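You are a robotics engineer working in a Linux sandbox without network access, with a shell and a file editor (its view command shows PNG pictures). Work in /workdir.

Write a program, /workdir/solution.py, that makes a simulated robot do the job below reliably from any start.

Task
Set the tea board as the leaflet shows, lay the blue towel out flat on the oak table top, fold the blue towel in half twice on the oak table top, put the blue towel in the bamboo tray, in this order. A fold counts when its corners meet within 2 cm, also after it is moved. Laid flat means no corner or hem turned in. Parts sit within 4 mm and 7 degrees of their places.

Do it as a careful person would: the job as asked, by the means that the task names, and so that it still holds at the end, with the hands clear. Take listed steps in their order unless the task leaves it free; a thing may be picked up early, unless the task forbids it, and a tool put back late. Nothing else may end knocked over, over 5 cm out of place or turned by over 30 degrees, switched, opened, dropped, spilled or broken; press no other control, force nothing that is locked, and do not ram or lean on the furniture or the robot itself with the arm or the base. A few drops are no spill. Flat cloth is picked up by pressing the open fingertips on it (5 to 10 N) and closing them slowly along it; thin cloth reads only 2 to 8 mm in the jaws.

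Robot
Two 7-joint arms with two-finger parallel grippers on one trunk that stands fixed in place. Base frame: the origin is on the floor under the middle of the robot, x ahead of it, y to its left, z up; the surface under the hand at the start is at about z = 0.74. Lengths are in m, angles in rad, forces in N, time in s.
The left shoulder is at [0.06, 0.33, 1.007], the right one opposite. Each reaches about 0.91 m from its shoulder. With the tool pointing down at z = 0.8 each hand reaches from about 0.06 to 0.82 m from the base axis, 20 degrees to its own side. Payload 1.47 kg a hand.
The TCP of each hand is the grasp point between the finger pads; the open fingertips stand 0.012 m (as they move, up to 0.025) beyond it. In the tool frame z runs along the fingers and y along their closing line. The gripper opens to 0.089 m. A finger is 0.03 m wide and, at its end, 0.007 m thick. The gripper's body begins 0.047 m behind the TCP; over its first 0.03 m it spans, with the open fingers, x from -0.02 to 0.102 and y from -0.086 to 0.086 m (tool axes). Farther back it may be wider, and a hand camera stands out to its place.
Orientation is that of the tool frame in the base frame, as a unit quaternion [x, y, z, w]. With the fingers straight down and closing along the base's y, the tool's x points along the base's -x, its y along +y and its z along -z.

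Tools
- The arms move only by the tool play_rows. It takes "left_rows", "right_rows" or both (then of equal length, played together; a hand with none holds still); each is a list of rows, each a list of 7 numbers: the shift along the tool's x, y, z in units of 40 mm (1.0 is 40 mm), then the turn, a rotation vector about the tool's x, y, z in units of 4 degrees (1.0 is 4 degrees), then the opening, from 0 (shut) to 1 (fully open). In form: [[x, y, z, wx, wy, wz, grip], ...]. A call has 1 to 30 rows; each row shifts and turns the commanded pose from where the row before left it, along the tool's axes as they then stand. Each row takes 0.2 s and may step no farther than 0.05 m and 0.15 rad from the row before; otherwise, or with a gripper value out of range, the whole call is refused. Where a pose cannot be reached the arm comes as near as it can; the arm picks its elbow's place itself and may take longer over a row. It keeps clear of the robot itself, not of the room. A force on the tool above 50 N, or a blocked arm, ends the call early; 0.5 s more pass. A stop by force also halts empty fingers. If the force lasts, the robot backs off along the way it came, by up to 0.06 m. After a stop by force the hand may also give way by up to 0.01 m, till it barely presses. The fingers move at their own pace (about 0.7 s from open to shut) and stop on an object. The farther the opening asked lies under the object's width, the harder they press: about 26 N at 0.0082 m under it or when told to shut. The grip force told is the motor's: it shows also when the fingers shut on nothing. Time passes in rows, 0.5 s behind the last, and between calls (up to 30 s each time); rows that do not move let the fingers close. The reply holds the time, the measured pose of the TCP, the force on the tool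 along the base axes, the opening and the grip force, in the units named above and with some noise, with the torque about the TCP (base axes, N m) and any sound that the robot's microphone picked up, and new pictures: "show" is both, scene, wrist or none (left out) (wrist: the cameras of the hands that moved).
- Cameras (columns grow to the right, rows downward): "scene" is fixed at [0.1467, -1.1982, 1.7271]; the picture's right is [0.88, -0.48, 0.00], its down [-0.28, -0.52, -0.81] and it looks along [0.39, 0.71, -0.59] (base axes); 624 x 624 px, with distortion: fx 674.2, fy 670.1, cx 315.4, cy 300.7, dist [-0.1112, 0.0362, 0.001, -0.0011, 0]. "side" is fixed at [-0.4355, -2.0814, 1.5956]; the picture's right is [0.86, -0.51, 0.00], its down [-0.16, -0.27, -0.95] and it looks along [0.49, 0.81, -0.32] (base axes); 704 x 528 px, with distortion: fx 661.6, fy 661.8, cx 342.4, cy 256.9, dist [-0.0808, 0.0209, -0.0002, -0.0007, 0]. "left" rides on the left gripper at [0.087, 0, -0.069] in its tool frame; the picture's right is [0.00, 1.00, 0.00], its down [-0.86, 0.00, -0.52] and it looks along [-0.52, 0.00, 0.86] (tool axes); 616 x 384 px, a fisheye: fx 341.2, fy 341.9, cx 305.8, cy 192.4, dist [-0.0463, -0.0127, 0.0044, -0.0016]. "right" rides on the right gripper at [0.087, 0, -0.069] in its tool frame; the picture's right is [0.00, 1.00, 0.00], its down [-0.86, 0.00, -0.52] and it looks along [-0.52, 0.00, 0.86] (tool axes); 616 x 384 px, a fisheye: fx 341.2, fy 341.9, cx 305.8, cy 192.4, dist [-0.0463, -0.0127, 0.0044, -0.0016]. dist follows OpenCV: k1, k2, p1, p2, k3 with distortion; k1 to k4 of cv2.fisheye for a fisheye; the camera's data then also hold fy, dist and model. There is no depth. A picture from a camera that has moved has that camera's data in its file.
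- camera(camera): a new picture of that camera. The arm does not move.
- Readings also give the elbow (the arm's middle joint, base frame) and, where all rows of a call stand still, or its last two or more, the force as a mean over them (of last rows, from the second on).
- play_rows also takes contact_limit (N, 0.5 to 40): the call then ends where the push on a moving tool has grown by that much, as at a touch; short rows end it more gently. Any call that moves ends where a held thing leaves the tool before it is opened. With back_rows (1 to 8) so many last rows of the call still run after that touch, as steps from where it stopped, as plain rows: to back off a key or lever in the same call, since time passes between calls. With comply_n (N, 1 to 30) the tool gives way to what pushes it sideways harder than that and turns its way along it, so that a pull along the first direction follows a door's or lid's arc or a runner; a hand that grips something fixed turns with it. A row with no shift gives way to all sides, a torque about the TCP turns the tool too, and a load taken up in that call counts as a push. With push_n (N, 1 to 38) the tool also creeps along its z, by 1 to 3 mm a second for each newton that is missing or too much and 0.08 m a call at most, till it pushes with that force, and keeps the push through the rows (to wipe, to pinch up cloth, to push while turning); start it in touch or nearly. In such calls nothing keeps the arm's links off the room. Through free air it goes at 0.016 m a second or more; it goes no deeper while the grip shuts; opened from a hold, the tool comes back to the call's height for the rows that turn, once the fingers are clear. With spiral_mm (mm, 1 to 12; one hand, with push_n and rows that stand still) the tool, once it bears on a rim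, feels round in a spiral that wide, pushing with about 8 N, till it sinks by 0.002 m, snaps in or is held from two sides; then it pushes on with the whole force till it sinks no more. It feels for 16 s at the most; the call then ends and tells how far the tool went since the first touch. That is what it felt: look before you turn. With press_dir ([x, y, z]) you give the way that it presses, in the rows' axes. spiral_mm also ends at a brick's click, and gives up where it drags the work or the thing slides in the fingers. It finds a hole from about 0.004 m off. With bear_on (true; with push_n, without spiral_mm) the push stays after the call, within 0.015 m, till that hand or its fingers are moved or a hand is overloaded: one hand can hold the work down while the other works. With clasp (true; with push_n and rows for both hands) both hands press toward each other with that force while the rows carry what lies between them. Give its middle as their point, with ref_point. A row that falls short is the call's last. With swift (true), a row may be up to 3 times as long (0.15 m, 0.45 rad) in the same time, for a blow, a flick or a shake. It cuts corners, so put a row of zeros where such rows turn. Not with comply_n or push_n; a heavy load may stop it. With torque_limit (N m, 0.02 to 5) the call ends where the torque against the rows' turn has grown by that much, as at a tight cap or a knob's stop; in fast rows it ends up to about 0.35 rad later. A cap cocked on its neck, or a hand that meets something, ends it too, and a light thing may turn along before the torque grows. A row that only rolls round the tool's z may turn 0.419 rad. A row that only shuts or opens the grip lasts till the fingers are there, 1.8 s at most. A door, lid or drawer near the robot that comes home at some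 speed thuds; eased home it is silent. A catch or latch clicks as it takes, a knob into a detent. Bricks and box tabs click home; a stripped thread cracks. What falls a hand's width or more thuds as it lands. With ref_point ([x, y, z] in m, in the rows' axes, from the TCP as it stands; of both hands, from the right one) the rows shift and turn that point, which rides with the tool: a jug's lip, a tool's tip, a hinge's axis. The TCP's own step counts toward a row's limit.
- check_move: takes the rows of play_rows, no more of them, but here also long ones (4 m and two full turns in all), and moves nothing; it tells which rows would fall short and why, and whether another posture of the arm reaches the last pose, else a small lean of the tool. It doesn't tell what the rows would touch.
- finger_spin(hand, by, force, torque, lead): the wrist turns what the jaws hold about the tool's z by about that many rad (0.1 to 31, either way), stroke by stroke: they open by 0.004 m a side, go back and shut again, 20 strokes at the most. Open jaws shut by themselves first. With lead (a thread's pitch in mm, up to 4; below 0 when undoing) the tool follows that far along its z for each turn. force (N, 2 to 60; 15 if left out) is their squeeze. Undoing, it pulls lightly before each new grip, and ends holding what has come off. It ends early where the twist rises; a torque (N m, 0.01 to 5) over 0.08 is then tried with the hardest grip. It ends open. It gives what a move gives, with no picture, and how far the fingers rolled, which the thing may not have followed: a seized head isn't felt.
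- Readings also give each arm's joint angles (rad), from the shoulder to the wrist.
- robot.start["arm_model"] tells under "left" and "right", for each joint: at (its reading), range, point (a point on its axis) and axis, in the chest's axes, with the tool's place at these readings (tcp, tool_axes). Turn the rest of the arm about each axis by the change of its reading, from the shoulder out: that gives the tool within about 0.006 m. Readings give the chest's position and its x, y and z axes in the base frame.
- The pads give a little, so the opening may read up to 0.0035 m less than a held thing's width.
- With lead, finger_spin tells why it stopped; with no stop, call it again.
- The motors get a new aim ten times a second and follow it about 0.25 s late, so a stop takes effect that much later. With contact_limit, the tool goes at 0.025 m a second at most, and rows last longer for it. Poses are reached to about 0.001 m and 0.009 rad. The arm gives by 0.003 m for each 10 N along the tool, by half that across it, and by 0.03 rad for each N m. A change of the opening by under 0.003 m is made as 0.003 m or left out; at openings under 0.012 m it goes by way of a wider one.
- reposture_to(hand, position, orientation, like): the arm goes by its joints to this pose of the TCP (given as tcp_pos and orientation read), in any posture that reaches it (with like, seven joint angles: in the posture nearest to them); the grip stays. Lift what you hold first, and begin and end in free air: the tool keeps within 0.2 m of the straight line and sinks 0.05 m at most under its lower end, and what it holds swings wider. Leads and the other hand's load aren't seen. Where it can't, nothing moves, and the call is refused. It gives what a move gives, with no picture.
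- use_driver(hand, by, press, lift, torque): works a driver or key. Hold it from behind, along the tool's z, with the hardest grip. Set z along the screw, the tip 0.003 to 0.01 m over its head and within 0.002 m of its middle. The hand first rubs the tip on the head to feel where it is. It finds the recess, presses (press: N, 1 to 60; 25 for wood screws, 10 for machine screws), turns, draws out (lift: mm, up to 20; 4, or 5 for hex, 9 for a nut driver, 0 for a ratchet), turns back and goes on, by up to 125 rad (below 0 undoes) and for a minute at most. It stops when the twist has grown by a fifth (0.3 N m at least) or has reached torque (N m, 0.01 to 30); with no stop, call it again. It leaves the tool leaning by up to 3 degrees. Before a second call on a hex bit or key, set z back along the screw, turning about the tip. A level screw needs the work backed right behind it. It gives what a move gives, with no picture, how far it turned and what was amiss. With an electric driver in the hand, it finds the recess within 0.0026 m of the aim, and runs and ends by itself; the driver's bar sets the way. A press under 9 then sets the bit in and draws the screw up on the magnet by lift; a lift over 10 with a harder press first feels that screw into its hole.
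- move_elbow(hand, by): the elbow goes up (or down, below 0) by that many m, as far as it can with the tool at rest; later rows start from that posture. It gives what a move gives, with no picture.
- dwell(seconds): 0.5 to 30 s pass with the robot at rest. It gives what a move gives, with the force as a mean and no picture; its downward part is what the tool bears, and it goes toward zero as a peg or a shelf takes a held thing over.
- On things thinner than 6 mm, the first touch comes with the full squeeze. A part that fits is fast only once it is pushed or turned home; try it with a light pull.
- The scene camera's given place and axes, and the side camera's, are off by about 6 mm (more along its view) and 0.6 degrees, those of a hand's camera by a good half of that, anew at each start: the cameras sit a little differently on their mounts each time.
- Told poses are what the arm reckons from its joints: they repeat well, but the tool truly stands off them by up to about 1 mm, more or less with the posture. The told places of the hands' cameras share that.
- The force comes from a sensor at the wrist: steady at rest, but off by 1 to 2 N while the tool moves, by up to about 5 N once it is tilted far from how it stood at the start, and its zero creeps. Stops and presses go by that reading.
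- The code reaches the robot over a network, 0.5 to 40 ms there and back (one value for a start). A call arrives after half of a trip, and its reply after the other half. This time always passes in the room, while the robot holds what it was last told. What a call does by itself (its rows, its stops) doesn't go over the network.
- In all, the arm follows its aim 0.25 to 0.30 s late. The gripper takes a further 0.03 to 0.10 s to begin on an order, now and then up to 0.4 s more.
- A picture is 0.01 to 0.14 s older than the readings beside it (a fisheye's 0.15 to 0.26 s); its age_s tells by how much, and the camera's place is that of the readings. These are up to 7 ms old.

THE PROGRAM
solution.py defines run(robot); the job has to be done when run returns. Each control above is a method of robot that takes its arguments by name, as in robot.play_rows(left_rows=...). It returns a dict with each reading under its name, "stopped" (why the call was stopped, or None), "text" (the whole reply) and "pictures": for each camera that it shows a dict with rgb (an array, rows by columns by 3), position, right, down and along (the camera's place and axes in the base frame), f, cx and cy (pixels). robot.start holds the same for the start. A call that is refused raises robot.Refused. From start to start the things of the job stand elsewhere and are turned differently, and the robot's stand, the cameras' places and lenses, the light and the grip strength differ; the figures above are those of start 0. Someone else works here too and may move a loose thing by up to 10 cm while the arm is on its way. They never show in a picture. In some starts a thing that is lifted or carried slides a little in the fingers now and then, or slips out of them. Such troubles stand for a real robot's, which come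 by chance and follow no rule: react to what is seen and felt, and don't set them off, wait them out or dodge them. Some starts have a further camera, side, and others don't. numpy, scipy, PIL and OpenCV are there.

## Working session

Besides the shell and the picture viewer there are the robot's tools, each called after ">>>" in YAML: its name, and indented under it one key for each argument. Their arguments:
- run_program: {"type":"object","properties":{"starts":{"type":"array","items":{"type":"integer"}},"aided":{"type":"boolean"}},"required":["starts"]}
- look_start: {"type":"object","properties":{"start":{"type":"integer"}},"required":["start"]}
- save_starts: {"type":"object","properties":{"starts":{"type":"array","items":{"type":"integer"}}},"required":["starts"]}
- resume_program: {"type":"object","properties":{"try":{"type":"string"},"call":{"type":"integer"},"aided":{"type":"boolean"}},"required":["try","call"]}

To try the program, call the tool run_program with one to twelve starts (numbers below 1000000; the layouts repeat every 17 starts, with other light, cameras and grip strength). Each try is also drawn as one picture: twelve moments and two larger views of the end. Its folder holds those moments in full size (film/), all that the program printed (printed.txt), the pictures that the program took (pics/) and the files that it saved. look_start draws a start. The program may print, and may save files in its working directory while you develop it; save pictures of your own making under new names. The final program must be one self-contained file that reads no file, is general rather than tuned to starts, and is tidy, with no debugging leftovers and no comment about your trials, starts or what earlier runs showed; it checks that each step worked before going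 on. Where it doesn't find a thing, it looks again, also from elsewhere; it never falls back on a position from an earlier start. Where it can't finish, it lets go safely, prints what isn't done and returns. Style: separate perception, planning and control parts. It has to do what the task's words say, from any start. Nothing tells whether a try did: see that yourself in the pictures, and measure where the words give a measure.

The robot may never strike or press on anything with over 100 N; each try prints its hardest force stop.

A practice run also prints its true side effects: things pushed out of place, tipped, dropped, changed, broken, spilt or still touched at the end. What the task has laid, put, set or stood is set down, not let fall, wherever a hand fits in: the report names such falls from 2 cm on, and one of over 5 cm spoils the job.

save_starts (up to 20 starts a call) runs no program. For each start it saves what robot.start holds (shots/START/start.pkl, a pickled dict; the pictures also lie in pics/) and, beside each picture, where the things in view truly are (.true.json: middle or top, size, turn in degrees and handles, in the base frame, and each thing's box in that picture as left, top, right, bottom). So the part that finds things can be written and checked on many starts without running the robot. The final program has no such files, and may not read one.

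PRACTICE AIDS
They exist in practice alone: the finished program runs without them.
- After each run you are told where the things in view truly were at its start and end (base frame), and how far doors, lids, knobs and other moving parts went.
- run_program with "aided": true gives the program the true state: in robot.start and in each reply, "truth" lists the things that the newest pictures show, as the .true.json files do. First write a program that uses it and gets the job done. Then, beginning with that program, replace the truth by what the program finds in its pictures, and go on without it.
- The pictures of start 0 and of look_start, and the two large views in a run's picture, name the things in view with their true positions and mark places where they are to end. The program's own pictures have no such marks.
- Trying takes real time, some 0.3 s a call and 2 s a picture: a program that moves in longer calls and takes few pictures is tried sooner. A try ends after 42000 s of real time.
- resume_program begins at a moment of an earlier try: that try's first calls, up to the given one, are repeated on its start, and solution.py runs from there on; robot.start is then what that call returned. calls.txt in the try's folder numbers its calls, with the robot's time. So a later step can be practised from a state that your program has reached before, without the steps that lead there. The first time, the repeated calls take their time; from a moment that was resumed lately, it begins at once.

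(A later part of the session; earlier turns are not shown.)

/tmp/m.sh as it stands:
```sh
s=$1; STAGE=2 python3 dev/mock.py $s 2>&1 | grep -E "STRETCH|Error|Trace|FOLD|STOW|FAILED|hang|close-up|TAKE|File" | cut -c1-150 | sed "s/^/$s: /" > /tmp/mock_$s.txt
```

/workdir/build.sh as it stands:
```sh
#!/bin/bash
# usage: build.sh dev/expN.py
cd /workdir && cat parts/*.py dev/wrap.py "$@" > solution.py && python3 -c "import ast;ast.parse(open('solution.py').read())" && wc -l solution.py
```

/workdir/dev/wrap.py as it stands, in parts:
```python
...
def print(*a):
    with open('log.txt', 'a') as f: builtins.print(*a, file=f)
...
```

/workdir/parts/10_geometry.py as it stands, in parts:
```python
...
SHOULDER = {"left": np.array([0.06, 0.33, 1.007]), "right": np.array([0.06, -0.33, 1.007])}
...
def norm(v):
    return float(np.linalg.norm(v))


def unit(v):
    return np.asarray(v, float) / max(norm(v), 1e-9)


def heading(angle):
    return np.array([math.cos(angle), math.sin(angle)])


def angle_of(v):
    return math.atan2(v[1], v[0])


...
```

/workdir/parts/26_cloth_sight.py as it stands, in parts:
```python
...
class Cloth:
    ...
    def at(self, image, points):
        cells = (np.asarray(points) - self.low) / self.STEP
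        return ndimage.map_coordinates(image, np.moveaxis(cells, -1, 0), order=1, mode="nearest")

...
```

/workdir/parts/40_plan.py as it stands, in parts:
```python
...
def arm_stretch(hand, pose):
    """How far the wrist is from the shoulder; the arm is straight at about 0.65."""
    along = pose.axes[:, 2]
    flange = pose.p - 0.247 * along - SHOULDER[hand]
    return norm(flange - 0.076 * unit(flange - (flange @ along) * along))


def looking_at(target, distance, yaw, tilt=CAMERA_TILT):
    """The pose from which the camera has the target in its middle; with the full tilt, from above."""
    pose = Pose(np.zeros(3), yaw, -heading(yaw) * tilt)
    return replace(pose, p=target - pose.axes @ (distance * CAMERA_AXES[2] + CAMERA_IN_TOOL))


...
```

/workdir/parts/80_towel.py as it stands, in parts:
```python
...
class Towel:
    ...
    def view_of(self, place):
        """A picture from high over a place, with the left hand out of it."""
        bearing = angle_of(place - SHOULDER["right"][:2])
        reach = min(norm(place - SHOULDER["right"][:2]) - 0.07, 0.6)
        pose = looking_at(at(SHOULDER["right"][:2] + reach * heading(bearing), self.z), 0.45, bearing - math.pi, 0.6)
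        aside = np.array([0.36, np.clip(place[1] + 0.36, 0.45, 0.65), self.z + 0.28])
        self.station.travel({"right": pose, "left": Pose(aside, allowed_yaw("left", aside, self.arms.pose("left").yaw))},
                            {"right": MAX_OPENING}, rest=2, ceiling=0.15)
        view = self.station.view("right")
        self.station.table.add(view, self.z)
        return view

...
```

```bash
cd /workdir; cut -c1-170 /tmp/mock_start3/log.txt | tail -22; cut -c1-170 /tmp/mock_start9/log.txt | tail -8; cat dev/maps.py; cat dev/plancheck.py
```

```text
    hang True lay [0.41 0.2 ] way 180 merit -0.111 open 0.50 top 0.795  d01 292 d12 178 d23 0 d30 178 d02 178 d13 178 [[0.263, 0.346, 0.741], [0.263, 0.054, 0.741], [0.36
    lay_down True open 0.50 top 0.795  d01 292 d12 178 d23 0 d30 178 d02 178 d13 178 [[0.263, 0.346, 0.741], [0.263, 0.054, 0.741], [0.365, 0.2, 0.741], [0.365, 0.2, 0.74
LOOK call 17 t 38 real 1 area 1.00 whole 1 open 1 flat 1 sides [294 291 293 295] gaps [2 2 1 3] rag 2 | open 1.00 top 0.795  d01 292 d12 292 d23 292 d30 292 d02 413 d13 4
    smooth None {'left': ([0.3, 0.065], 0)} open 1.00 top 0.795  d01 292 d12 292 d23 292 d30 292 d02 413 d13 413 [[0.556, 0.054, 0.741], [0.556, 0.346, 0.741], [0.264, 0.
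LOOK call 24 t 53 real 2 area 0.99 whole 1 open 1 flat 1 sides [292 291 293 295] gaps [2 2 1 1] rag 2 | open 1.00 top 0.795  d01 292 d12 292 d23 292 d30 292 d02 413 d13 4
    smooth None {'left': ([0.299, 0.336], 0)} open 1.00 top 0.795  d01 292 d12 292 d23 292 d30 292 d02 413 d13 413 [[0.556, 0.054, 0.741], [0.556, 0.346, 0.741], [0.264, 
LOOK call 31 t 67 real 2 area 1.00 whole 1 open 1 flat 1 sides [293 292 294 294] gaps [2 2 0 2] rag 2 | open 1.00 top 0.795  d01 292 d12 292 d23 292 d30 292 d02 413 d13 4
SPREAD call 31 open 1.00 top 0.795  d01 292 d12 292 d23 292 d30 292 d02 413 d13 413 [[0.556, 0.054, 0.741], [0.556, 0.346, 0.741], [0.264, 0.346, 0.741], [0.264, 0.054, 0
    still_there True 
    pinch True {'right': 0.002, 'left': 0.002} call 39
   SNAP 1pinched pics/009_right.png 0.002 open 1.00 top 0.795  d01 292 d12 292 d23 292 d30 292 d02 413 d13 413 [[0.556, 0.054, 0.741], [0.556, 0.346, 0.741], [0.264, 0.34
   SNAP 1pinched pics/010_left.png 0.002 open 1.00 top 0.795  d01 292 d12 292 d23 292 d30 292 d02 413 d13 413 [[0.556, 0.054, 0.741], [0.556, 0.346, 0.741], [0.264, 0.346
  TAKE True turn -0.34 merit 0.030 {'right': ([0.389, 0.079], 0, -1.58), 'left': ([0.39, 0.322], 0, 4.71)}
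    hang True lay [0.52  0.245] way -20 merit -0.082 open 1.00 top 0.795  d01 292 d12 292 d23 292 d30 292 d02 413 d13 413 [[0.556, 0.054, 0.741], [0.556, 0.346, 0.741], [
   SNAP 1hung pics/011_right.png 0.002 open 1.00 top 0.795  d01 292 d12 292 d23 292 d30 292 d02 413 d13 413 [[0.556, 0.054, 0.741], [0.556, 0.346, 0.741], [0.264, 0.346, 
   SNAP 1hung pics/012_left.png 0.002 open 1.00 top 0.795  d01 292 d12 292 d23 292 d30 292 d02 413 d13 413 [[0.556, 0.054, 0.741], [0.556, 0.346, 0.741], [0.264, 0.346, 0
    lay_down True open 1.00 top 0.795  d01 292 d12 292 d23 292 d30 292 d02 413 d13 413 [[0.556, 0.054, 0.741], [0.556, 0.346, 0.741], [0.264, 0.346, 0.741], [0.264, 0.054
   SNAP 1laid pics/013_right.png 0.002 open 1.00 top 0.795  d01 292 d12 292 d23 292 d30 292 d02 413 d13 413 [[0.556, 0.054, 0.741], [0.556, 0.346, 0.741], [0.264, 0.346, 
   SNAP 1laid pics/014_left.png 0.002 open 1.00 top 0.795  d01 292 d12 292 d23 292 d30 292 d02 413 d13 413 [[0.556, 0.054, 0.741], [0.556, 0.346, 0.741], [0.264, 0.346, 0
LOOK call 51 t 90 real 3 area 0.50 whole 0 open 0 flat 0 sides [146 292 146 292] gaps [1 1 3 2] rag 2 | open 0.50 top 0.795  d01 292 d12 0 d23 292 d30 0 d02 292 d13 292 [
FOLD1 False 0.0 call 51 misfit inf open 0.50 top 0.795  d01 292 d12 0 d23 292 d30 0 d02 292 d13 292 [[0.501, 0.407, 0.741], [0.401, 0.133, 0.741], [0.401, 0.133, 0.741], 
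real 3.4817230701446533
FOLD2 True 0.0 call 78 misfit 2.0 open 0.50 top 0.801  d01 0 d12 0 d23 0 d30 0 d02 0 d13 0 [[0.307, 0.161, 0.741], [0.307, 0.161, 0.741], [0.307, 0.161, 0.741], [0.307, 0
   SNAP 2corner pics/024_right.png 0.089 open 0.50 top 0.801  d01 0 d12 0 d23 0 d30 0 d02 0 d13 0 [[0.307, 0.161, 0.741], [0.307, 0.161, 0.741], [0.307, 0.161, 0.741], [0
    scoop True {'left': 0.002} call 85
    draw True open 0.50 top 0.801  d01 0 d12 0 d23 0 d30 0 d02 0 d13 0 [[0.307, 0.161, 0.741], [0.307, 0.161, 0.741], [0.307, 0.161, 0.741], [0.307, 0.161, 0.741]]
LOOK call 90 t 161 real 5 area 0.24 whole 0 open 0 flat 0 sides [144 144 144 144] gaps [0 2 1 6] rag 4 | open 0.50 top 0.801  d01 0 d12 0 d23 0 d30 0 d02 0 d13 0 [[0.307,
STOWED False 0.0 call 90 misfit inf open 0.50 top 0.801  d01 0 d12 0 d23 0 d30 0 d02 0 d13 0 [[0.307, 0.483, 0.741], [0.307, 0.483, 0.741], [0.307, 0.483, 0.741], [0.307,
   no close-up 3corner
real 4.675947904586792
exec(open('/workdir/dev/lib.py').read())
import time
ims=[]
for run in sorted(glob.glob('/workdir/runs/%s_start*' % sys.argv[1])):
    T=TableMap(); n=0
    for f,m in metas(run.split('/')[-1]):
        if 'view_of' in m['who']: n+=1
        if n>int(sys.argv[2]): break
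        if 'view_of' in m['who'] or 'lookout' in m['who']: T.add(load(f), .74)
    t0=time.time(); S=T.surface()&(T.inland()>0.003); t0=time.time()-t0
    c=[t for f,m in metas(run.split('/')[-1]) for t in m['truth'] or [] if t['name']=='oak table top'][0]['top']
    im=np.zeros(S.shape+(3,),np.uint8); im[T.seen]=(70,70,70); im[T.top]=(0,110,160); im[S]=(90,190,240)
    a,b=map_cells(np.array([[c[0]-.32,c[1]-.505],[c[0]+.32,c[1]+.505]]))
    cv2.rectangle(im,(b[0],a[0]),(b[1],a[1]),(0,0,255),1)
    im=im[::-1,::-1].copy(); cv2.putText(im,run.split('start')[1]+' %.2fs'%t0,(2,12),0,.45,(255,255,255),1); ims.append(im)
mont(ims,'/tmp/a.png',4,400,238)
exec(open('/workdir/dev/states.py').read().split("if __name__")[0])
import time
def world(s):
    T = truth_of(s % 17); cx, cy, _ = T['oak table top'][0]['top']; b = T['tea board'][0]
    board = Board(at(b['centre'][:2], 0.74), math.radians(b['yaw']))
    things = [Thing(POT, board.point(POT_SEAT), 1, board.yaw + math.pi / 2), Thing(LID, board.point(POT_SEAT, .071))] + [Thing(CUP, board.point(c)) for c in CUP_SEATS]
    surface = (abs(MAP_GRID[..., 0] - cx) < .32) & (abs(MAP_GRID[..., 1] - cy) < .505) & ~((MAP_GRID[..., 0] > cx + .12) & (MAP_GRID[..., 1] < cy + .0))
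    tm = TableMap(); tm.top = surface; tm.seen[:] = True
    tray = Tray(np.array([cx - .185, cy + .35]), 0.0)
    clutter = np.vstack([body_points(t) for t in things] + [board_points(board), tm.backdrop(.74)])
    return Surroundings(surface, board, tray, clutter, .74), tray, board
if __name__ == '__main__':
    ims = []
    for s in map(int, sys.argv[2:]):
        around, tray, board = world(s)
        for f, m in looks(f'{sys.argv[1]}_start{s}')[:6]:
            im, px, v = ortho(f, m, .25, .0016)
            t = [t for t in m['truth'] if 'towel' in t['name']][0]
            t0 = time.time(); c = Cloth(v, .74, t['centre']); t1 = time.time()
            plan = plan_two_hand_spread(c, around, {'left': 3.14, 'right': -3.14}, .036); t2 = time.time()
            one = plan_one_hand_spread(c, around, {'left': 3.14, 'right': -3.14}, .036); t3 = time.time()
            for k in c.corners: cv2.putText(im, '%.1f' % k.chance, (px(k.point)[0] - 22, px(k.point)[1] - 3), 0, .35, (255, 255, 255), 1)
            for pl, col in ((plan, (0, 255, 0)), (one, (255, 0, 255))):
                if not pl: continue
                for h, hold in pl[0].holds.items():
                    cv2.line(im, px(hold.point - .012 * heading(hold.inward)), px(hold.point + hold.depth * heading(hold.inward)), col, 2 if pl is plan else 1)
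                    if pl is plan: cv2.putText(im, h[0], px(hold.point - .025 * heading(hold.inward)), 0, .45, col, 1)
                if pl is plan: cv2.arrowedLine(im, px(pl[1].track()[0]), px(pl[1].track()[-1]), col, 1, tipLength=.05)
            print(s, m['call'], 'flat' if c.is_flat() else '', t['lies_open'], '%.2f %.2f %.2f' % (t1 - t0, t2 - t1, t3 - t2), plan and 'turn %.2f merit %.3f lay %s %.0f %.3f' % (plan[0].turn, plan[0].merit, plan[1].middle, math.degrees(plan[1].way), plan[1].merit), one and list(one[0].holds))
            ims.append(im)
    mont(ims, '/tmp/a.png', 6, 312, 312)
```

```bash
cd /workdir; python3 - <<'EOF'
p='parts/80_towel.py'; s=open(p).read()
old=s[s.index("        bearing = angle_of(place - SHOULDER[\"right\"][:2])"):s.index("        aside = np.array([0.36")]
new='''        out = place - SHOULDER["right"][:2]
        slope = 1.5 * max(0.0, norm(out) - 0.67)
        pose = looking_at(at(place - 0.07 * unit(out), self.z), 0.45, angle_of(out) - math.pi, 0.6 + slope)
'''
s=s.replace(old,new); open(p,'w').write(s)
EOF
./build.sh dev/exp18.py; printf "3\n9\n13\n5\n" | xargs -P2 -n1 bash /tmp/m.sh; for s in 3 9 13 5; do grep -E "STRETCH|Error|Trace|FAILED|File" /tmp/mock_$s.txt | head -3; grep -E "hang" /tmp/mock_$s.txt | sed 's/ *hang True lay//' | tr '\n' ' '; grep -E "FOLD|STOW" /tmp/mock_$s.txt | awk '{printf "%s ", $3}'; grep TAKE /tmp/mock_$s.txt | tail -1 | cut -c14-80; done; python3 - <<'EOF'
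exec(open('/workdir/dev/lib.py').read())
for d in (.5,.6,.67,.75,.83,.9,.95):
    place=SHOULDER['right'][:2]+d*heading(1.1); out=place-SHOULDER['right'][:2]; slope=1.5*max(0,norm(out)-.67)
    pose=looking_at(at(place-.07*unit(out),.74),.45,angle_of(out)-math.pi,.6+slope); print(d,pose.p.round(2),round(arm_stretch('right',pose),3))
EOF
```

```text
2341 solution.py
3: [0.41 0.2 ] way 180 merit -0.111 3: [0.52  0.245] way -20 merit -0.082 3: [0.33  0.234] way 90 merit 0.030 True True True e turn 0.00 merit 0.030 {'left': ([0.565, 0.207], 70, 2.79)}
9: [0.51  0.115] way 0 merit -0.033 9: [0.45 0.11] way 0 merit -0.019 9: [0.38  0.184] way 90 merit 0.030 True True True e turn 0.00 merit 0.030 {'left': ([0.504, 0.09], 90, 0.0)}
13: [0.58  0.005] way 0 merit -0.065 13: [0.53 0.  ] way 0 merit -0.035 13: [0.48  0.084] way 90 merit 0.030 True True True ue turn 0.00 merit 0.030 {'left': ([0.585, -0.02], 90, 0.0)}
5: [0.39 0.11] way 180 merit -0.019 5: [0.41 0.11] way 0 merit -0.018 5: [0.33  0.184] way 90 merit 0.030 True True True e turn 0.00 merit 0.030 {'left': ([0.465, 0.09], 90, 0.0)}
0.5 [0.23 0.   1.08] 0.291
0.6 [0.27 0.09 1.08] 0.359
0.67 [0.31 0.15 1.08] 0.414
0.75 [0.32 0.19 1.07] 0.414
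0.83 [0.34 0.22 1.06] 0.419
0.9 [0.36 0.26 1.04] 0.431
0.95 [0.37 0.28 1.03] 0.445
```

```bash
cd /workdir; sed -i 's/slope = 1.5 \* max(0.0, norm(out) - 0.67)/slope = 1.6 * max(0.0, norm(out) - 0.72)/' parts/80_towel.py; ./build.sh dev/exp18.py; printf "3\n9\n" | xargs -P2 -n1 bash /tmp/m.sh; grep -hE "FOLD|STOW|STRETCH" /tmp/mock_3.txt /tmp/mock_9.txt | cut -c1-50
```

```text
2341 solution.py
3: FOLD1 True 0.0 call 51 misfit 3.3
3: FOLD2 True 0.0 call 79 misfit 2.0
3: STOWED True 0.0 call 91 misfit 4.3
9: FOLD1 True 0.0 call 51 misfit 4.0
9: FOLD2 True 0.0 call 78 misfit 2.0
9: STOWED True 0.0 call 90 misfit 3.5
```

>>> run_program:
  starts: [408,426,444,462,480,500,519,538,556,574,593,611]
  aided: true

```text
start 408: the program ran to its end; ended at 921 s after 456 calls; force stops 0; side effects: none; picture: runs/028_start408/film.png
truly, at the start (base frame, m): tea board middle [0.66, -0.407, 0.748], turned -89.0 degrees; clay teapot middle [0.502, -0.495, 0.772], turned 179.0 degrees; tea infuser middle [0.403, -0.421, 0.759], turned -100.0 degrees; teapot lid middle [0.495, -0.362, 0.756], turned -91.0 degrees; tea cup middle [0.496, -0.182, 0.76], turned 107.0 degrees; tea cup middle [0.408, -0.296, 0.76], turned 3.0 degrees; tea cup middle [0.609, -0.19, 0.76], turned 135.0 degrees; tea cup middle [0.499, -0.28, 0.76], turned -60.0 degrees; blue towel middle [0.584, -0.027, 0.759], its own corners [[0.627, 0.016, 0.748], [0.61, -0.097, 0.741], [0.575, -0.031, 0.787], [0.605, 0.104, 0.741]], 29% lying open; oak table top top [0.665, -0.09, 0.74], turned -90.0 degrees; cloth tray top [0.48, 0.26, 0.745], turned -90.0 degrees; bamboo tray middle [0.48, 0.26, 0.751], turned -90.0 degrees
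truly, at the end (base frame, m): tea board middle [0.66, -0.407, 0.748], turned -89.0 degrees; clay teapot middle [0.66, -0.339, 0.784], turned -91.0 degrees; tea infuser middle [0.661, -0.339, 0.799], turned -95.0 degrees; teapot lid middle [0.661, -0.338, 0.827], turned -94.0 degrees; tea cup middle [0.625, -0.431, 0.772], turned 105.0 degrees; tea cup middle [0.625, -0.495, 0.772], turned 3.0 degrees; tea cup middle [0.696, -0.43, 0.772], turned 135.0 degrees; tea cup middle [0.698, -0.495, 0.772], turned -60.0 degrees; blue towel middle [0.489, 0.116, 0.752], its own corners [[0.466, 0.021, 0.741], [0.419, 0.05, 0.746], [0.409, 0.062, 0.741], [0.446, 0.039, 0.742]], 25% lying open; oak table top top [0.665, -0.09, 0.74], turned -90.0 degrees; cloth tray top [0.48, 0.264, 0.745], turned -90.0 degrees; bamboo tray middle [0.48, 0.264, 0.751], turned -90.0 degrees

start 426: the program ran to its end; ended at 818 s after 417 calls; force stops 0; side effects: none; picture: runs/028_start426/film.png
truly, at the start (base frame, m): tea board middle [0.586, -0.259, 0.748], turned -88.0 degrees; clay teapot middle [0.46, -0.466, 0.772], turned 97.0 degrees; tea infuser middle [0.346, -0.331, 0.759], turned -95.0 degrees; teapot lid middle [0.444, -0.339, 0.756], turned -156.0 degrees; tea cup middle [0.362, -0.011, 0.76], turned 138.0 degrees; tea cup middle [0.393, -0.112, 0.76], turned -116.0 degrees; tea cup middle [0.362, -0.211, 0.76], turned 48.0 degrees; tea cup middle [0.447, -0.191, 0.76], turned -73.0 degrees; blue towel middle [0.537, 0.049, 0.759], its own corners [[0.562, 0.103, 0.744], [0.569, -0.014, 0.741], [0.537, 0.038, 0.794], [0.508, 0.179, 0.741]], 26% lying open; oak table top top [0.615, -0.04, 0.74], turned -90.0 degrees; cloth tray top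 [0.43, 0.31, 0.745], turned -90.0 degrees; bamboo tray middle [0.43, 0.31, 0.751], turned -90.0 degrees; tea set leaflet middle [0.819, -0.229, 0.873], turned -91.0 degrees
truly, at the end (base frame, m): tea board middle [0.586, -0.259, 0.748], turned -88.0 degrees; clay teapot middle [0.584, -0.191, 0.784], turned -87.0 degrees; tea infuser middle [0.584, -0.189, 0.799], turned -90.0 degrees; teapot lid middle [0.584, -0.189, 0.827], turned -156.0 degrees; tea cup middle [0.551, -0.283, 0.772], turned 119.0 degrees; tea cup middle [0.552, -0.348, 0.772], turned -115.0 degrees; tea cup middle [0.622, -0.281, 0.772], turned 48.0 degrees; tea cup middle [0.625, -0.346, 0.772], turned -72.0 degrees; blue towel middle [0.446, 0.071, 0.749], its own corners [[0.387, -0.016, 0.748], [0.384, 0.0, 0.754], [0.374, 0.018, 0.747], [0.402, 0.019, 0.741]], 27% lying open; oak table top top [0.615, -0.04, 0.74], turned -90.0 degrees; cloth tray top [0.43, 0.31, 0.745], turned -90.0 degrees; bamboo tray middle [0.43, 0.31, 0.751], turned -90.0 degrees

start 444: the program ran to its end; ended at 768 s after 395 calls; force stops 0; side effects: none; picture: runs/028_start444/film.png
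truly, at the start (base frame, m): tea board middle [0.482, -0.299, 0.748], turned -89.0 degrees; clay teapot middle [0.297, -0.469, 0.772], turned -54.0 degrees; tea infuser middle [0.273, -0.253, 0.759], turned -122.0 degrees; teapot lid middle [0.305, -0.344, 0.756], turned -88.0 degrees; tea cup middle [0.198, -0.107, 0.76], turned -62.0 degrees; tea cup middle [0.443, -0.119, 0.76], turned 63.0 degrees; tea cup middle [0.278, -0.062, 0.76], turned 103.0 degrees; tea cup middle [0.342, -0.154, 0.76], turned -90.0 degrees; blue towel middle [0.38, 0.051, 0.759], its own corners [[0.415, 0.106, 0.749], [0.419, -0.016, 0.741], [0.364, -0.002, 0.757], [0.368, 0.187, 0.741]], 29% lying open; oak table top top [0.515, -0.04, 0.74], turned -90.0 degrees; cloth tray top [0.33, 0.31, 0.745], turned -90.0 degrees; bamboo tray middle [0.33, 0.31, 0.751], turned -90.0 degrees; tea set leaflet middle [0.707, -0.315, 0.873], turned -94.0 degrees
truly, at the end (base frame, m): tea board middle [0.482, -0.299, 0.748], turned -89.0 degrees; clay teapot middle [0.48, -0.231, 0.784], turned -88.0 degrees; tea infuser middle [0.48, -0.232, 0.799], turned -127.0 degrees; teapot lid middle [0.48, -0.232, 0.827], turned -88.0 degrees; tea cup middle [0.445, -0.321, 0.772], turned -87.0 degrees; tea cup middle [0.519, -0.386, 0.772], turned 62.0 degrees; tea cup middle [0.446, -0.387, 0.772], turned 103.0 degrees; tea cup middle [0.519, -0.32, 0.772], turned -95.0 degrees; blue towel middle [0.334, 0.316, 0.751], its own corners [[0.26, 0.248, 0.746], [0.28, 0.232, 0.749], [0.283, 0.232, 0.748], [0.28, 0.246, 0.746]], 26% lying open; oak table top top [0.515, -0.04, 0.74], turned -90.0 degrees; cloth tray top [0.33, 0.31, 0.745], turned -90.0 degrees; bamboo tray middle [0.33, 0.31, 0.751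], turned -90.0 degrees

start 462: the program ran to its end; ended at 922 s after 477 calls; force stops 0; side effects: none; picture: runs/028_start462/film.png
truly, at the start (base frame, m): tea board middle [0.496, -0.084, 0.748], turned -96.0 degrees; clay teapot middle [0.285, -0.304, 0.772], turned 166.0 degrees; tea infuser middle [0.239, -0.102, 0.759], turned -87.0 degrees; teapot lid middle [0.353, -0.17, 0.756], turned -90.0 degrees; tea cup middle [0.267, 0.137, 0.76], turned 170.0 degrees; tea cup middle [0.346, 0.078, 0.76], turned -9.0 degrees; tea cup middle [0.355, -0.008, 0.76], turned -114.0 degrees; tea cup middle [0.318, -0.087, 0.76], turned 75.0 degrees; blue towel middle [0.342, 0.173, 0.758], its own corners [[0.382, 0.219, 0.743], [0.368, 0.099, 0.741], [0.351, 0.193, 0.782], [0.334, 0.307, 0.741]], 24% lying open; oak table top top [0.515, 0.11, 0.74], turned -90.0 degrees; cloth tray top [0.33, 0.46, 0.745], turned -90.0 degrees; tea set leaflet middle [0.704, -0.134, 0.873], turned -90.0 degrees; bamboo tray middle [0.33, 0.46, 0.751], turned -90.0 degrees
truly, at the end (base frame, m): tea board middle [0.496, -0.084, 0.748], turned -96.0 degrees; clay teapot middle [0.503, -0.016, 0.784], turned -97.0 degrees; tea infuser middle [0.502, -0.017, 0.799], turned -84.0 degrees; teapot lid middle [0.502, -0.017, 0.827], turned -90.0 degrees; tea cup middle [0.451, -0.169, 0.772], turned -170.0 degrees; tea cup middle [0.458, -0.102, 0.772], turned 101.0 degrees; tea cup middle [0.529, -0.11, 0.772], turned -114.0 degrees; tea cup middle [0.522, -0.176, 0.772], turned 75.0 degrees; blue towel middle [0.525, 0.172, 0.748], its own corners [[0.605, 0.361, 0.748], [0.63, 0.113, 0.741], [0.448, -0.002, 0.766], [0.345, 0.232, 0.752]], 76%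 lying open; oak table top top [0.515, 0.11, 0.74], turned -90.0 degrees; cloth tray top [0.33, 0.46, 0.745], turned -90.0 degrees; tea set leaflet middle [0.713, -0.135, 0.873], turned -92.0 degrees; bamboo tray middle [0.33, 0.46, 0.751], turned -90.0 degrees

start 480: the program ran to its end; ended at 797 s after 375 calls; force stops 0; side effects: none; picture: runs/028_start480/film.png
truly, at the start (base frame, m): tea board middle [0.55, -0.218, 0.748], turned -85.0 degrees; clay teapot middle [0.38, -0.404, 0.772], turned -16.0 degrees; tea infuser middle [0.306, -0.269, 0.759], turned -91.0 degrees; teapot lid middle [0.391, -0.273, 0.756], turned -101.0 degrees; tea cup middle [0.283, -0.054, 0.76], turned -82.0 degrees; tea cup middle [0.386, -0.04, 0.76], turned 117.0 degrees; tea cup middle [0.307, -0.181, 0.76], turned -143.0 degrees; tea cup middle [0.391, -0.184, 0.76], turned -125.0 degrees; blue towel middle [0.441, 0.11, 0.759], its own corners [[0.48, 0.161, 0.741], [0.463, 0.041, 0.741], [0.437, 0.128, 0.787], [0.421, 0.226, 0.741]], 26% lying open; oak table top top [0.565, 0.01, 0.74], turned -90.0 degrees; cloth tray top [0.38, 0.36, 0.745], turned -90.0 degrees; bamboo tray middle [0.38, 0.36, 0.751], turned -90.0 degrees
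truly, at the end (base frame, m): tea board middle [0.55, -0.218, 0.748], turned -85.0 degrees; clay teapot middle [0.543, -0.151, 0.784], turned -84.0 degrees; tea infuser middle [0.544, -0.15, 0.799], turned -93.0 degrees; teapot lid middle [0.544, -0.15, 0.827], turned -101.0 degrees; tea cup middle [0.517, -0.244, 0.772], turned -92.0 degrees; tea cup middle [0.588, -0.236, 0.772], turned 117.0 degrees; tea cup middle [0.522, -0.31, 0.772], turned -144.0 degrees; tea cup middle [0.594, -0.303, 0.772], turned -125.0 degrees; blue towel middle [0.531, 0.091, 0.744], its own corners [[0.625, 0.223, 0.741], [0.655, -0.053, 0.741], [0.379, -0.045, 0.754], [0.428, 0.212, 0.743]], 87% lying open; oak table top top [0.565, 0.01, 0.74], turned -90.0 degrees; cloth tray top [0.38, 0.36, 0.745], turned -90.0 degrees; tea set leaflet middle [0.786, -0.231, 0.873], turned -90.0 degrees; bamboo tray middle [0.38, 0.36, 0.751], turned -90.0 degrees

start 500: the program ran to its end; ended at 678 s after 347 calls; force stops 0; side effects: none; picture: runs/028_start500/film.png
truly, at the start (base frame, m): tea board middle [0.548, -0.185, 0.748], turned 84.0 degrees; clay teapot middle [0.433, -0.428, 0.772], turned -95.0 degrees; tea infuser middle [0.282, -0.295, 0.759], turned -90.0 degrees; teapot lid middle [0.404, -0.273, 0.756], turned -83.0 degrees; tea cup middle [0.297, -0.121, 0.76], turned 78.0 degrees; tea cup middle [0.393, -0.166, 0.76], turned -152.0 degrees; tea cup middle [0.397, -0.062, 0.76], turned 172.0 degrees; tea cup middle [0.299, -0.034, 0.76], turned -117.0 degrees; blue towel middle [0.482, 0.111, 0.76], its own corners [[0.505, 0.163, 0.748], [0.51, 0.045, 0.741], [0.487, 0.119, 0.788], [0.483, 0.235, 0.741]], 24% lying open; oak table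 top top [0.565, 0.01, 0.74], turned -90.0 degrees; cloth tray top [0.38, 0.36, 0.745], turned -90.0 degrees; bamboo tray middle [0.38, 0.36, 0.751], turned -90.0 degrees; tea set leaflet middle [0.766, -0.234, 0.873], turned -90.0 degrees
truly, at the end (base frame, m): tea board middle [0.548, -0.185, 0.748], turned 84.0 degrees; clay teapot middle [0.542, -0.254, 0.784], turned 87.0 degrees; tea infuser middle [0.54, -0.253, 0.799], turned -87.0 degrees; teapot lid middle [0.54, -0.253, 0.827], turned -83.0 degrees; tea cup middle [0.522, -0.094, 0.772], turned 80.0 degrees; tea cup middle [0.587, -0.167, 0.772], turned -152.0 degrees; tea cup middle [0.594, -0.101, 0.772], turned 171.0 degrees; tea cup middle [0.514, -0.159, 0.772], turned -116.0 degrees; blue towel middle [0.382, 0.362, 0.75], its own corners [[0.326, 0.267, 0.755], [0.32, 0.299, 0.763], [0.318, 0.297, 0.765], [0.314, 0.3, 0.749]], 28% lying open; oak table top top [0.565, 0.01, 0.74], turned -90.0 degrees; cloth tray top [0.38, 0.363, 0.745], turned -90.0 degrees; bamboo tray middle [0.38, 0.363, 0.751], turned -90.0 degrees

start 519: the program ran to its end; ended at 734 s after 360 calls; force stops 0; side effects: none; picture: runs/028_start519/film.png
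truly, at the start (base frame, m): tea board middle [0.527, -0.21, 0.748], turned 91.0 degrees; clay teapot middle [0.302, -0.382, 0.772], turned -122.0 degrees; tea infuser middle [0.276, -0.227, 0.759], turned -69.0 degrees; teapot lid middle [0.371, -0.246, 0.756], turned 93.0 degrees; tea cup middle [0.48, 0.006, 0.76], turned 49.0 degrees; tea cup middle [0.397, -0.083, 0.76], turned -171.0 degrees; tea cup middle [0.316, 0.069, 0.76], turned -101.0 degrees; tea cup middle [0.318, -0.096, 0.76], turned 136.0 degrees; blue towel middle [0.421, 0.157, 0.758], its own corners [[0.467, 0.205, 0.741], [0.452, 0.084, 0.741], [0.404, 0.15, 0.781], [0.41, 0.29, 0.741]], 28% lying open; oak table top top [0.565, 0.06, 0.74], turned -90.0 degrees; cloth tray top [0.38, 0.41, 0.745], turned -90.0 degrees; bamboo tray middle [0.38, 0.41, 0.751], turned -90.0 degrees; tea set leaflet middle [0.743, -0.18, 0.873], turned -93.0 degrees
truly, at the end (base frame, m): tea board middle [0.527, -0.209, 0.748], turned 91.0 degrees; clay teapot middle [0.527, -0.277, 0.784], turned 91.0 degrees; tea infuser middle [0.528, -0.277, 0.799], turned -68.0 degrees; teapot lid middle [0.528, -0.277, 0.827], turned 93.0 degrees; tea cup middle [0.562, -0.121, 0.772], turned 49.0 degrees; tea cup middle [0.562, -0.187, 0.772], turned -172.0 degrees; tea cup middle [0.489, -0.123, 0.772], turned -110.0 degrees; tea cup middle [0.491, -0.188, 0.772], turned 136.0 degrees; blue towel middle [0.402, 0.062, 0.751], its own corners [[0.311, -0.098, 0.759], [0.357, 0.055, 0.741], [0.435, 0.255, 0.741], [0.44, 0.028, 0.741]], 35% lying open; oak table top top [0.565, 0.06, 0.74], turned -90.0 degrees; cloth tray top [0.38, 0.411, 0.745], turned -90.0 degrees; bamboo tray middle [0.38, 0.411, 0.751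], turned -90.0 degrees

start 538: the program ran to its end; ended at 902 s after 445 calls; force stops 0; side effects: none; picture: runs/028_start538/film.png
truly, at the start (base frame, m): tea board middle [0.5, -0.287, 0.748], turned 97.0 degrees; clay teapot middle [0.281, -0.516, 0.772], turned 70.0 degrees; tea infuser middle [0.239, -0.334, 0.759], turned 85.0 degrees; teapot lid middle [0.354, -0.351, 0.756], turned -90.0 degrees; tea cup middle [0.261, -0.15, 0.76], turned 12.0 degrees; tea cup middle [0.337, -0.133, 0.76], turned -168.0 degrees; tea cup middle [0.262, -0.248, 0.76], turned -119.0 degrees; tea cup middle [0.34, -0.213, 0.76], turned -102.0 degrees; blue towel middle [0.436, 0.038, 0.759], its own corners [[0.464, 0.083, 0.744], [0.454, -0.038, 0.741], [0.412, 0.01, 0.745], [0.437, 0.153, 0.741]], 26% lying open; oak table top top [0.515, -0.04, 0.74], turned -90.0 degrees; cloth tray top [0.33, 0.31, 0.745], turned -90.0 degrees; bamboo tray middle [0.33, 0.31, 0.751], turned -90.0 degrees; tea set leaflet middle [0.715, -0.278, 0.873], turned -90.0 degrees
truly, at the end (base frame, m): tea board middle [0.496, -0.287, 0.748], turned 98.0 degrees; clay teapot middle [0.506, -0.354, 0.784], turned 92.0 degrees; tea infuser middle [0.506, -0.354, 0.799], turned 86.0 degrees; teapot lid middle [0.505, -0.354, 0.827], turned -90.0 degrees; tea cup middle [0.447, -0.205, 0.772], turned 11.0 degrees; tea cup middle [0.519, -0.195, 0.772], turned -167.0 degrees; tea cup middle [0.458, -0.27, 0.772], turned -118.0 degrees; tea cup middle [0.529, -0.26, 0.772], turned -105.0 degrees; blue towel middle [0.398, 0.024, 0.743], its own corners [[0.266, -0.134, 0.745], [0.244, 0.152, 0.741], [0.53, 0.182, 0.741], [0.547, -0.089, 0.741]], 94%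 lying open; oak table top top [0.515, -0.04, 0.74], turned -90.0 degrees; cloth tray top [0.33, 0.31, 0.745], turned -90.0 degrees; bamboo tray middle [0.33, 0.31, 0.751], turned -90.0 degrees

start 556: the program ran to its end; ended at 879 s after 442 calls; force stops 0; side effects: none; picture: runs/028_start556/film.png
truly, at the start (base frame, m): tea board middle [0.546, -0.232, 0.748], turned -85.0 degrees; clay teapot middle [0.367, -0.371, 0.772], turned -85.0 degrees; tea infuser middle [0.277, -0.264, 0.759], turned -61.0 degrees; teapot lid middle [0.413, -0.258, 0.756], turned -92.0 degrees; tea cup middle [0.42, -0.047, 0.76], turned -101.0 degrees; tea cup middle [0.341, -0.461, 0.76], turned 178.0 degrees; tea cup middle [0.302, -0.091, 0.76], turned -178.0 degrees; tea cup middle [0.392, -0.158, 0.76], turned -36.0 degrees; blue towel middle [0.477, 0.09, 0.759], its own corners [[0.501, 0.146, 0.742], [0.5, 0.023, 0.741], [0.484, 0.109, 0.789], [0.485, 0.216, 0.741]], 27% lying open; oak table top top [0.565, 0.01, 0.74], turned -90.0 degrees; cloth tray top [0.38, 0.36, 0.745], turned -90.0 degrees; bamboo tray middle [0.38, 0.36, 0.751], turned -90.0 degrees; tea set leaflet middle [0.764, -0.211, 0.873], turned -94.0 degrees
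truly, at the end (base frame, m): tea board middle [0.545, -0.232, 0.748], turned -86.0 degrees; clay teapot middle [0.54, -0.165, 0.784], turned -84.0 degrees; tea infuser middle [0.541, -0.166, 0.799], turned -65.0 degrees; teapot lid middle [0.541, -0.167, 0.827], turned -93.0 degrees; tea cup middle [0.583, -0.252, 0.772], turned -101.0 degrees; tea cup middle [0.516, -0.324, 0.772], turned 178.0 degrees; tea cup middle [0.511, -0.256, 0.772], turned 159.0 degrees; tea cup middle [0.588, -0.318, 0.772], turned -40.0 degrees; blue towel middle [0.404, 0.198, 0.758], its own corners [[0.419, 0.168, 0.741], [0.46, 0.093, 0.741], [0.293, 0.174, 0.741], [0.335, 0.152, 0.747]], 32% lying open; cloth tray top [0.38, 0.361, 0.745], turned -90.0 degrees; bamboo tray middle [0.38, 0.361, 0.751], turned -90.0 degrees

start 574: the program ran to its end; ended at 770 s after 380 calls; force stops 0; side effects: none; picture: runs/028_start574/film.png
truly, at the start (base frame, m): tea board middle [0.636, -0.328, 0.748], turned -90.0 degrees; clay teapot middle [0.44, -0.493, 0.772], turned 136.0 degrees; tea infuser middle [0.401, -0.34, 0.759], turned -84.0 degrees; teapot lid middle [0.501, -0.281, 0.756], turned -85.0 degrees; tea cup middle [0.411, -0.169, 0.76], turned 63.0 degrees; tea cup middle [0.56, -0.086, 0.76], turned 121.0 degrees; tea cup middle [0.364, -0.246, 0.76], turned -100.0 degrees; tea cup middle [0.489, -0.197, 0.76], turned -83.0 degrees; blue towel middle [0.542, 0.053, 0.757], its own corners [[0.578, 0.115, 0.745], [0.584, -0.014, 0.741], [0.414, -0.001, 0.741], [0.52, 0.178, 0.741]], 31% lying open; oak table top top [0.665, -0.04, 0.74], turned -90.0 degrees; cloth tray top [0.48, 0.31, 0.745], turned -90.0 degrees; bamboo tray middle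 [0.48, 0.31, 0.751], turned -90.0 degrees; tea set leaflet middle [0.833, -0.277, 0.873], turned -92.0 degrees
truly, at the end (base frame, m): tea board middle [0.635, -0.328, 0.748], turned -90.0 degrees; clay teapot middle [0.635, -0.26, 0.784], turned -91.0 degrees; tea infuser middle [0.637, -0.26, 0.799], turned -86.0 degrees; teapot lid middle [0.637, -0.261, 0.827], turned -85.0 degrees; tea cup middle [0.598, -0.416, 0.772], turned 63.0 degrees; tea cup middle [0.671, -0.415, 0.772], turned 120.0 degrees; tea cup middle [0.599, -0.35, 0.772], turned -100.0 degrees; tea cup middle [0.67, -0.35, 0.772], turned -83.0 degrees; blue towel middle [0.484, -0.002, 0.747], its own corners [[0.543, -0.096, 0.741], [0.65, 0.052, 0.746], [0.403, 0.184, 0.751], [0.339, -0.08, 0.773]], 74% lying open; oak table top top [0.665, -0.04, 0.74], turned -90.0 degrees; cloth tray top [0.477, 0.314, 0.745], turned -88.0 degrees; bamboo tray middle [0.477, 0.314, 0.751], turned -88.0 degrees

start 593: the program ran to its end; ended at 872 s after 411 calls; force stops 0; side effects: none; picture: runs/028_start593/film.png
truly, at the start (base frame, m): tea board middle [0.592, -0.279, 0.748], turned -88.0 degrees; clay teapot middle [0.395, -0.436, 0.772], turned 129.0 degrees; tea infuser middle [0.325, -0.276, 0.759], turned 35.0 degrees; teapot lid middle [0.358, -0.023, 0.756], turned 6.0 degrees; tea cup middle [0.341, -0.115, 0.76], turned -56.0 degrees; tea cup middle [0.59, -0.079, 0.76], turned 81.0 degrees; tea cup middle [0.413, -0.254, 0.76], turned -78.0 degrees; tea cup middle [0.45, -0.08, 0.76], turned 1.0 degrees; blue towel middle [0.551, 0.09, 0.758], its own corners [[0.573, 0.152, 0.746], [0.592, 0.028, 0.741], [0.542, 0.055, 0.744], [0.515, 0.208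, 0.741]], 27% lying open; oak table top top [0.615, 0.01, 0.74], turned -90.0 degrees; cloth tray top [0.43, 0.36, 0.745], turned -90.0 degrees; bamboo tray middle [0.43, 0.36, 0.751], turned -90.0 degrees; tea set leaflet middle [0.827, -0.268, 0.873], turned -90.0 degrees
truly, at the end (base frame, m): tea board middle [0.592, -0.279, 0.748], turned -88.0 degrees; clay teapot middle [0.59, -0.211, 0.784], turned -88.0 degrees; tea infuser middle [0.59, -0.211, 0.799], turned 33.0 degrees; teapot lid middle [0.59, -0.211, 0.827], turned 6.0 degrees; tea cup middle [0.557, -0.303, 0.772], turned -65.0 degrees; tea cup middle [0.629, -0.3, 0.772], turned 80.0 degrees; tea cup middle [0.632, -0.366, 0.772], turned -78.0 degrees; tea cup middle [0.559, -0.368, 0.772], turned 1.0 degrees; blue towel middle [0.434, 0.369, 0.749], its own corners [[0.372, 0.293, 0.75], [0.37, 0.298, 0.751], [0.362, 0.301, 0.746], [0.373, 0.293, 0.746]], 27% lying open; oak table top top [0.615, 0.01, 0.74], turned -90.0 degrees; cloth tray top [0.43, 0.362, 0.745], turned -90.0 degrees; bamboo tray middle [0.43, 0.362, 0.751], turned -90.0 degrees

start 611: the program ran to its end; ended at 774 s after 365 calls; force stops 0; side effects: none; picture: runs/028_start611/film.png
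truly, at the start (base frame, m): tea board middle [0.601, -0.299, 0.748], turned -91.0 degrees; clay teapot middle [0.429, -0.442, 0.772], turned -179.0 degrees; tea infuser middle [0.359, -0.297, 0.759], turned -109.0 degrees; teapot lid middle [0.455, -0.211, 0.756], turned 17.0 degrees; tea cup middle [0.366, -0.148, 0.76], turned -59.0 degrees; tea cup middle [0.488, -0.098, 0.76], turned -105.0 degrees; tea cup middle [0.454, -0.314, 0.76], turned -105.0 degrees; tea cup middle [0.351, 0.048, 0.76], turned -32.0 degrees; blue towel middle [0.533, 0.026, 0.759], its own corners [[0.552, 0.078, 0.741], [0.563, -0.041, 0.741], [0.552, -0.003, 0.798], [0.514, 0.154, 0.741]], 24% lying open; oak table top top [0.615, -0.04, 0.74], turned -90.0 degrees; cloth tray top [0.43, 0.31, 0.745], turned -90.0 degrees; bamboo tray middle [0.43, 0.31, 0.751], turned -90.0 degrees
truly, at the end (base frame, m): tea board middle [0.601, -0.299, 0.748], turned -91.0 degrees; clay teapot middle [0.602, -0.231, 0.784], turned -92.0 degrees; tea infuser middle [0.603, -0.23, 0.799], turned -112.0 degrees; teapot lid middle [0.603, -0.23, 0.827], turned 18.0 degrees; tea cup middle [0.565, -0.321, 0.772], turned -59.0 degrees; tea cup middle [0.636, -0.388, 0.772], turned -104.0 degrees; tea cup middle [0.637, -0.321, 0.772], turned -104.0 degrees; tea cup middle [0.563, -0.386, 0.772], turned -52.0 degrees; blue towel middle [0.454, 0.031, 0.743], its own corners [[0.31, -0.113, 0.741], [0.335, 0.138, 0.741], [0.597, 0.177, 0.745], [0.571, -0.06, 0.741]], 90% lying open; oak table top top [0.615, -0.04, 0.74], turned -90.0 degrees; cloth tray top [0.43, 0.31, 0.745], turned -90.0 degrees; bamboo tray middle [0.43, 0.31, 0.751], turned -90.0 degrees
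```

```bash
cd /workdir; for r in runs/028_*; do echo "== $r"; grep -E "^(RESULT|VARIANT|SPREAD|FOLD|STOWED|FAILED|real|Trace)" $r/log.txt | sed -E 's/open [01]\.[0-9]+ top.*//' | cut -c1-170; done
```

```text
== runs/028_start408
RESULT pot 1.3 z0.752 t0 yaw-2 | ser 2.2 z0.780 t0 | lid 2.3 z0.811 t0 | cup 1.3 z0.752 t0 | cup 1.6 z0.752 t0 | cup 1.4 z0.752 t0 | cup 0.4 z0.752 t0 real 863.9279539585
VARIANT 0.052 0.044 0.2
SPREAD call 214 
FOLD1 True 18.4 call 234 misfit 6.1 
FOLD2 True 18.7 call 262 misfit 6.0 
STOWED True 12.4 call 275 misfit 5.8 
VARIANT 0.052 0.072 0.2
SPREAD call 411 
FOLD1 True 4.6 call 431 misfit 5.5 
FAILED Unfinished('time')
real 6775.1844120025635
== runs/028_start426
RESULT pot 0.6 z0.752 t0 yaw0 | ser 1.6 z0.780 t0 | lid 1.6 z0.811 t0 | cup 0.6 z0.752 t0 | cup 1.4 z0.752 t0 | cup 1.4 z0.752 t0 | cup 0.8 z0.752 t0 real 736.78348350524
VARIANT 0.052 0.072 0.2
SPREAD call 165 
FOLD1 True 9.7 call 185 misfit 18.4 
FOLD2 False 143.5 call 220 misfit inf 
VARIANT 0.052 0.044 0.0
SPREAD call 364 
FOLD1 True 28.6 call 385 misfit 18.2 
FAILED Unfinished('time')
real 6707.49972319603
== runs/028_start444
RESULT pot 0.9 z0.752 t0 yaw0 | ser 1.7 z0.780 t0 | lid 1.7 z0.811 t0 | cup 1.5 z0.752 t0 | cup 1.7 z0.752 t0 | cup 2.0 z0.752 t0 | cup 0.9 z0.752 t0 real 720.25931835174
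VARIANT 0.04 0.044 0.0
SPREAD call 181 
FOLD1 True 5.1 call 201 misfit 2.3 
FOLD2 True 9.9 call 231 misfit 4.7 
STOWED True 7.3 call 245 misfit 3.6 
VARIANT 0.04 0.072 0.0
SPREAD call 328 
FOLD1 True 17.5 call 348 misfit 19.3 
FOLD2 True 46.3 call 378 misfit 17.6 
STOWED True 28.1 call 392 misfit 15.8 
real 6106.626776218414
== runs/028_start462
RESULT pot 0.2 z0.752 t0 yaw0 | ser 1.6 z0.780 t0 | lid 1.6 z0.811 t0 | cup 0.6 z0.752 t0 | cup 0.8 z0.752 t0 | cup 0.9 z0.752 t0 | cup 1.0 z0.752 t0 real 636.96061658859
VARIANT 0.052 0.072 0.0
FAILED Unfinished('time')
real 6418.238154172897
== runs/028_start480
RESULT pot 1.6 z0.752 t0 yaw0 | ser 0.2 z0.780 t0 | lid 0.2 z0.811 t0 | cup 1.4 z0.752 t0 | cup 1.3 z0.752 t0 | cup 0.5 z0.752 t0 | cup 0.5 z0.752 t0 real 583.94221735000
VARIANT 0.052 0.044 0.2
FAILED Unfinished('time')
real 6308.059345006943
== runs/028_start500
RESULT pot 1.5 z0.752 t0 yaw2 | ser 0.8 z0.780 t0 | lid 0.8 z0.811 t0 | cup 1.6 z0.752 t0 | cup 0.7 z0.752 t0 | cup 0.9 z0.752 t0 | cup 0.2 z0.752 t0 real 750.91224122047
VARIANT 0.04 0.072 0.2
SPREAD call 280 
FOLD1 True 26.8 call 300 misfit 15.9 
FOLD2 True 57.3 call 329 misfit 32.0 
STOWED False 35.6 call 344 misfit 38.6 
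real 4844.348335981369
== runs/028_start519
RESULT pot 1.3 z0.752 t0 yaw0 | ser 0.5 z0.780 t0 | lid 0.5 z0.811 t0 | cup 1.6 z0.752 t0 | cup 1.5 z0.752 t0 | cup 2.4 z0.752 t0 | cup 1.2 z0.752 t0 real 668.06477594375
VARIANT 0.052 0.044 0.0
SPREAD call 171 
FOLD1 True 10.7 call 191 misfit 8.3 
FOLD2 True 37.8 call 219 misfit 23.4 
STOWED True 35.2 call 234 misfit 23.4 
VARIANT 0.052 0.072 0.0
FAILED Unfinished('time')
real 6468.430292129517
== runs/028_start538
RESULT pot 1.0 z0.752 t0 yaw-6 | ser 1.0 z0.780 t0 | lid 1.0 z0.811 t0 | cup 1.2 z0.752 t0 | cup 1.4 z0.752 t0 | cup 1.2 z0.752 t0 | cup 0.4 z0.752 t0 real 790.6581161022
VARIANT 0.052 0.072 0.0
SPREAD call 211 
FOLD1 True 4.6 call 231 misfit 6.4 
FOLD2 True 33.3 call 260 misfit 26.7 
STOWED True 35.2 call 275 misfit 33.6 
VARIANT 0.052 0.044 0.2
FAILED Unfinished('time')
real 6496.652994394302
== runs/028_start556
RESULT pot 1.4 z0.752 t0 yaw2 | ser 2.5 z0.780 t0 | lid 3.4 z0.811 t0 | cup 0.2 z0.752 t0 | cup 1.3 z0.752 t0 | cup 1.2 z0.752 t0 | cup 0.5 z0.752 t0 real 668.92849254608
VARIANT 0.04 0.044 0.2
SPREAD call 201 
FOLD1 True 4.6 call 221 misfit 2.8 
FOLD2 True 16.7 call 249 misfit 11.8 
STOWED True 14.1 call 264 misfit 5.8 
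VARIANT 0.04 0.072 0.2
SPREAD call 397 
FOLD1 True 13.2 call 417 misfit 13.5 
FAILED Unfinished('time')
real 6563.692815065384
== runs/028_start574
RESULT pot 0.5 z0.752 t0 yaw0 | ser 2.1 z0.780 t0 | lid 2.5 z0.811 t0 | cup 1.2 z0.752 t0 | cup 2.0 z0.752 t0 | cup 0.6 z0.752 t0 | cup 1.5 z0.752 t0 real 648.73460459709
VARIANT 0.052 0.072 0.2
SPREAD call 155 
FOLD1 True 8.6 call 175 misfit 13.4 
FOLD2 False 168.2 call 204 misfit inf 
VARIANT 0.052 0.044 0.0
FAILED Unfinished('time')
real 6582.781308889389
== runs/028_start593
RESULT pot 0.6 z0.752 t0 yaw0 | ser 0.6 z0.780 t0 | lid 0.6 z0.811 t0 | cup 0.6 z0.752 t0 | cup 0.3 z0.752 t0 | cup 0.9 z0.752 t0 | cup 1.2 z0.752 t0 real 659.77962946891
VARIANT 0.052 0.044 0.0
SPREAD call 351 
FOLD1 True 25.3 call 371 misfit 2.9 
FOLD2 True 27.0 call 399 misfit 6.8 
FAILED Unfinished('time')
real 6481.403908967972
== runs/028_start611
RESULT pot 0.5 z0.752 t0 yaw0 | ser 1.0 z0.780 t0 | lid 1.0 z0.811 t0 | cup 1.2 z0.752 t0 | cup 0.6 z0.752 t0 | cup 1.1 z0.752 t0 | cup 1.4 z0.752 t0 real 662.58988714218
VARIANT 0.04 0.072 0.0
FAILED Unfinished('time')
real 6302.405272483826
```

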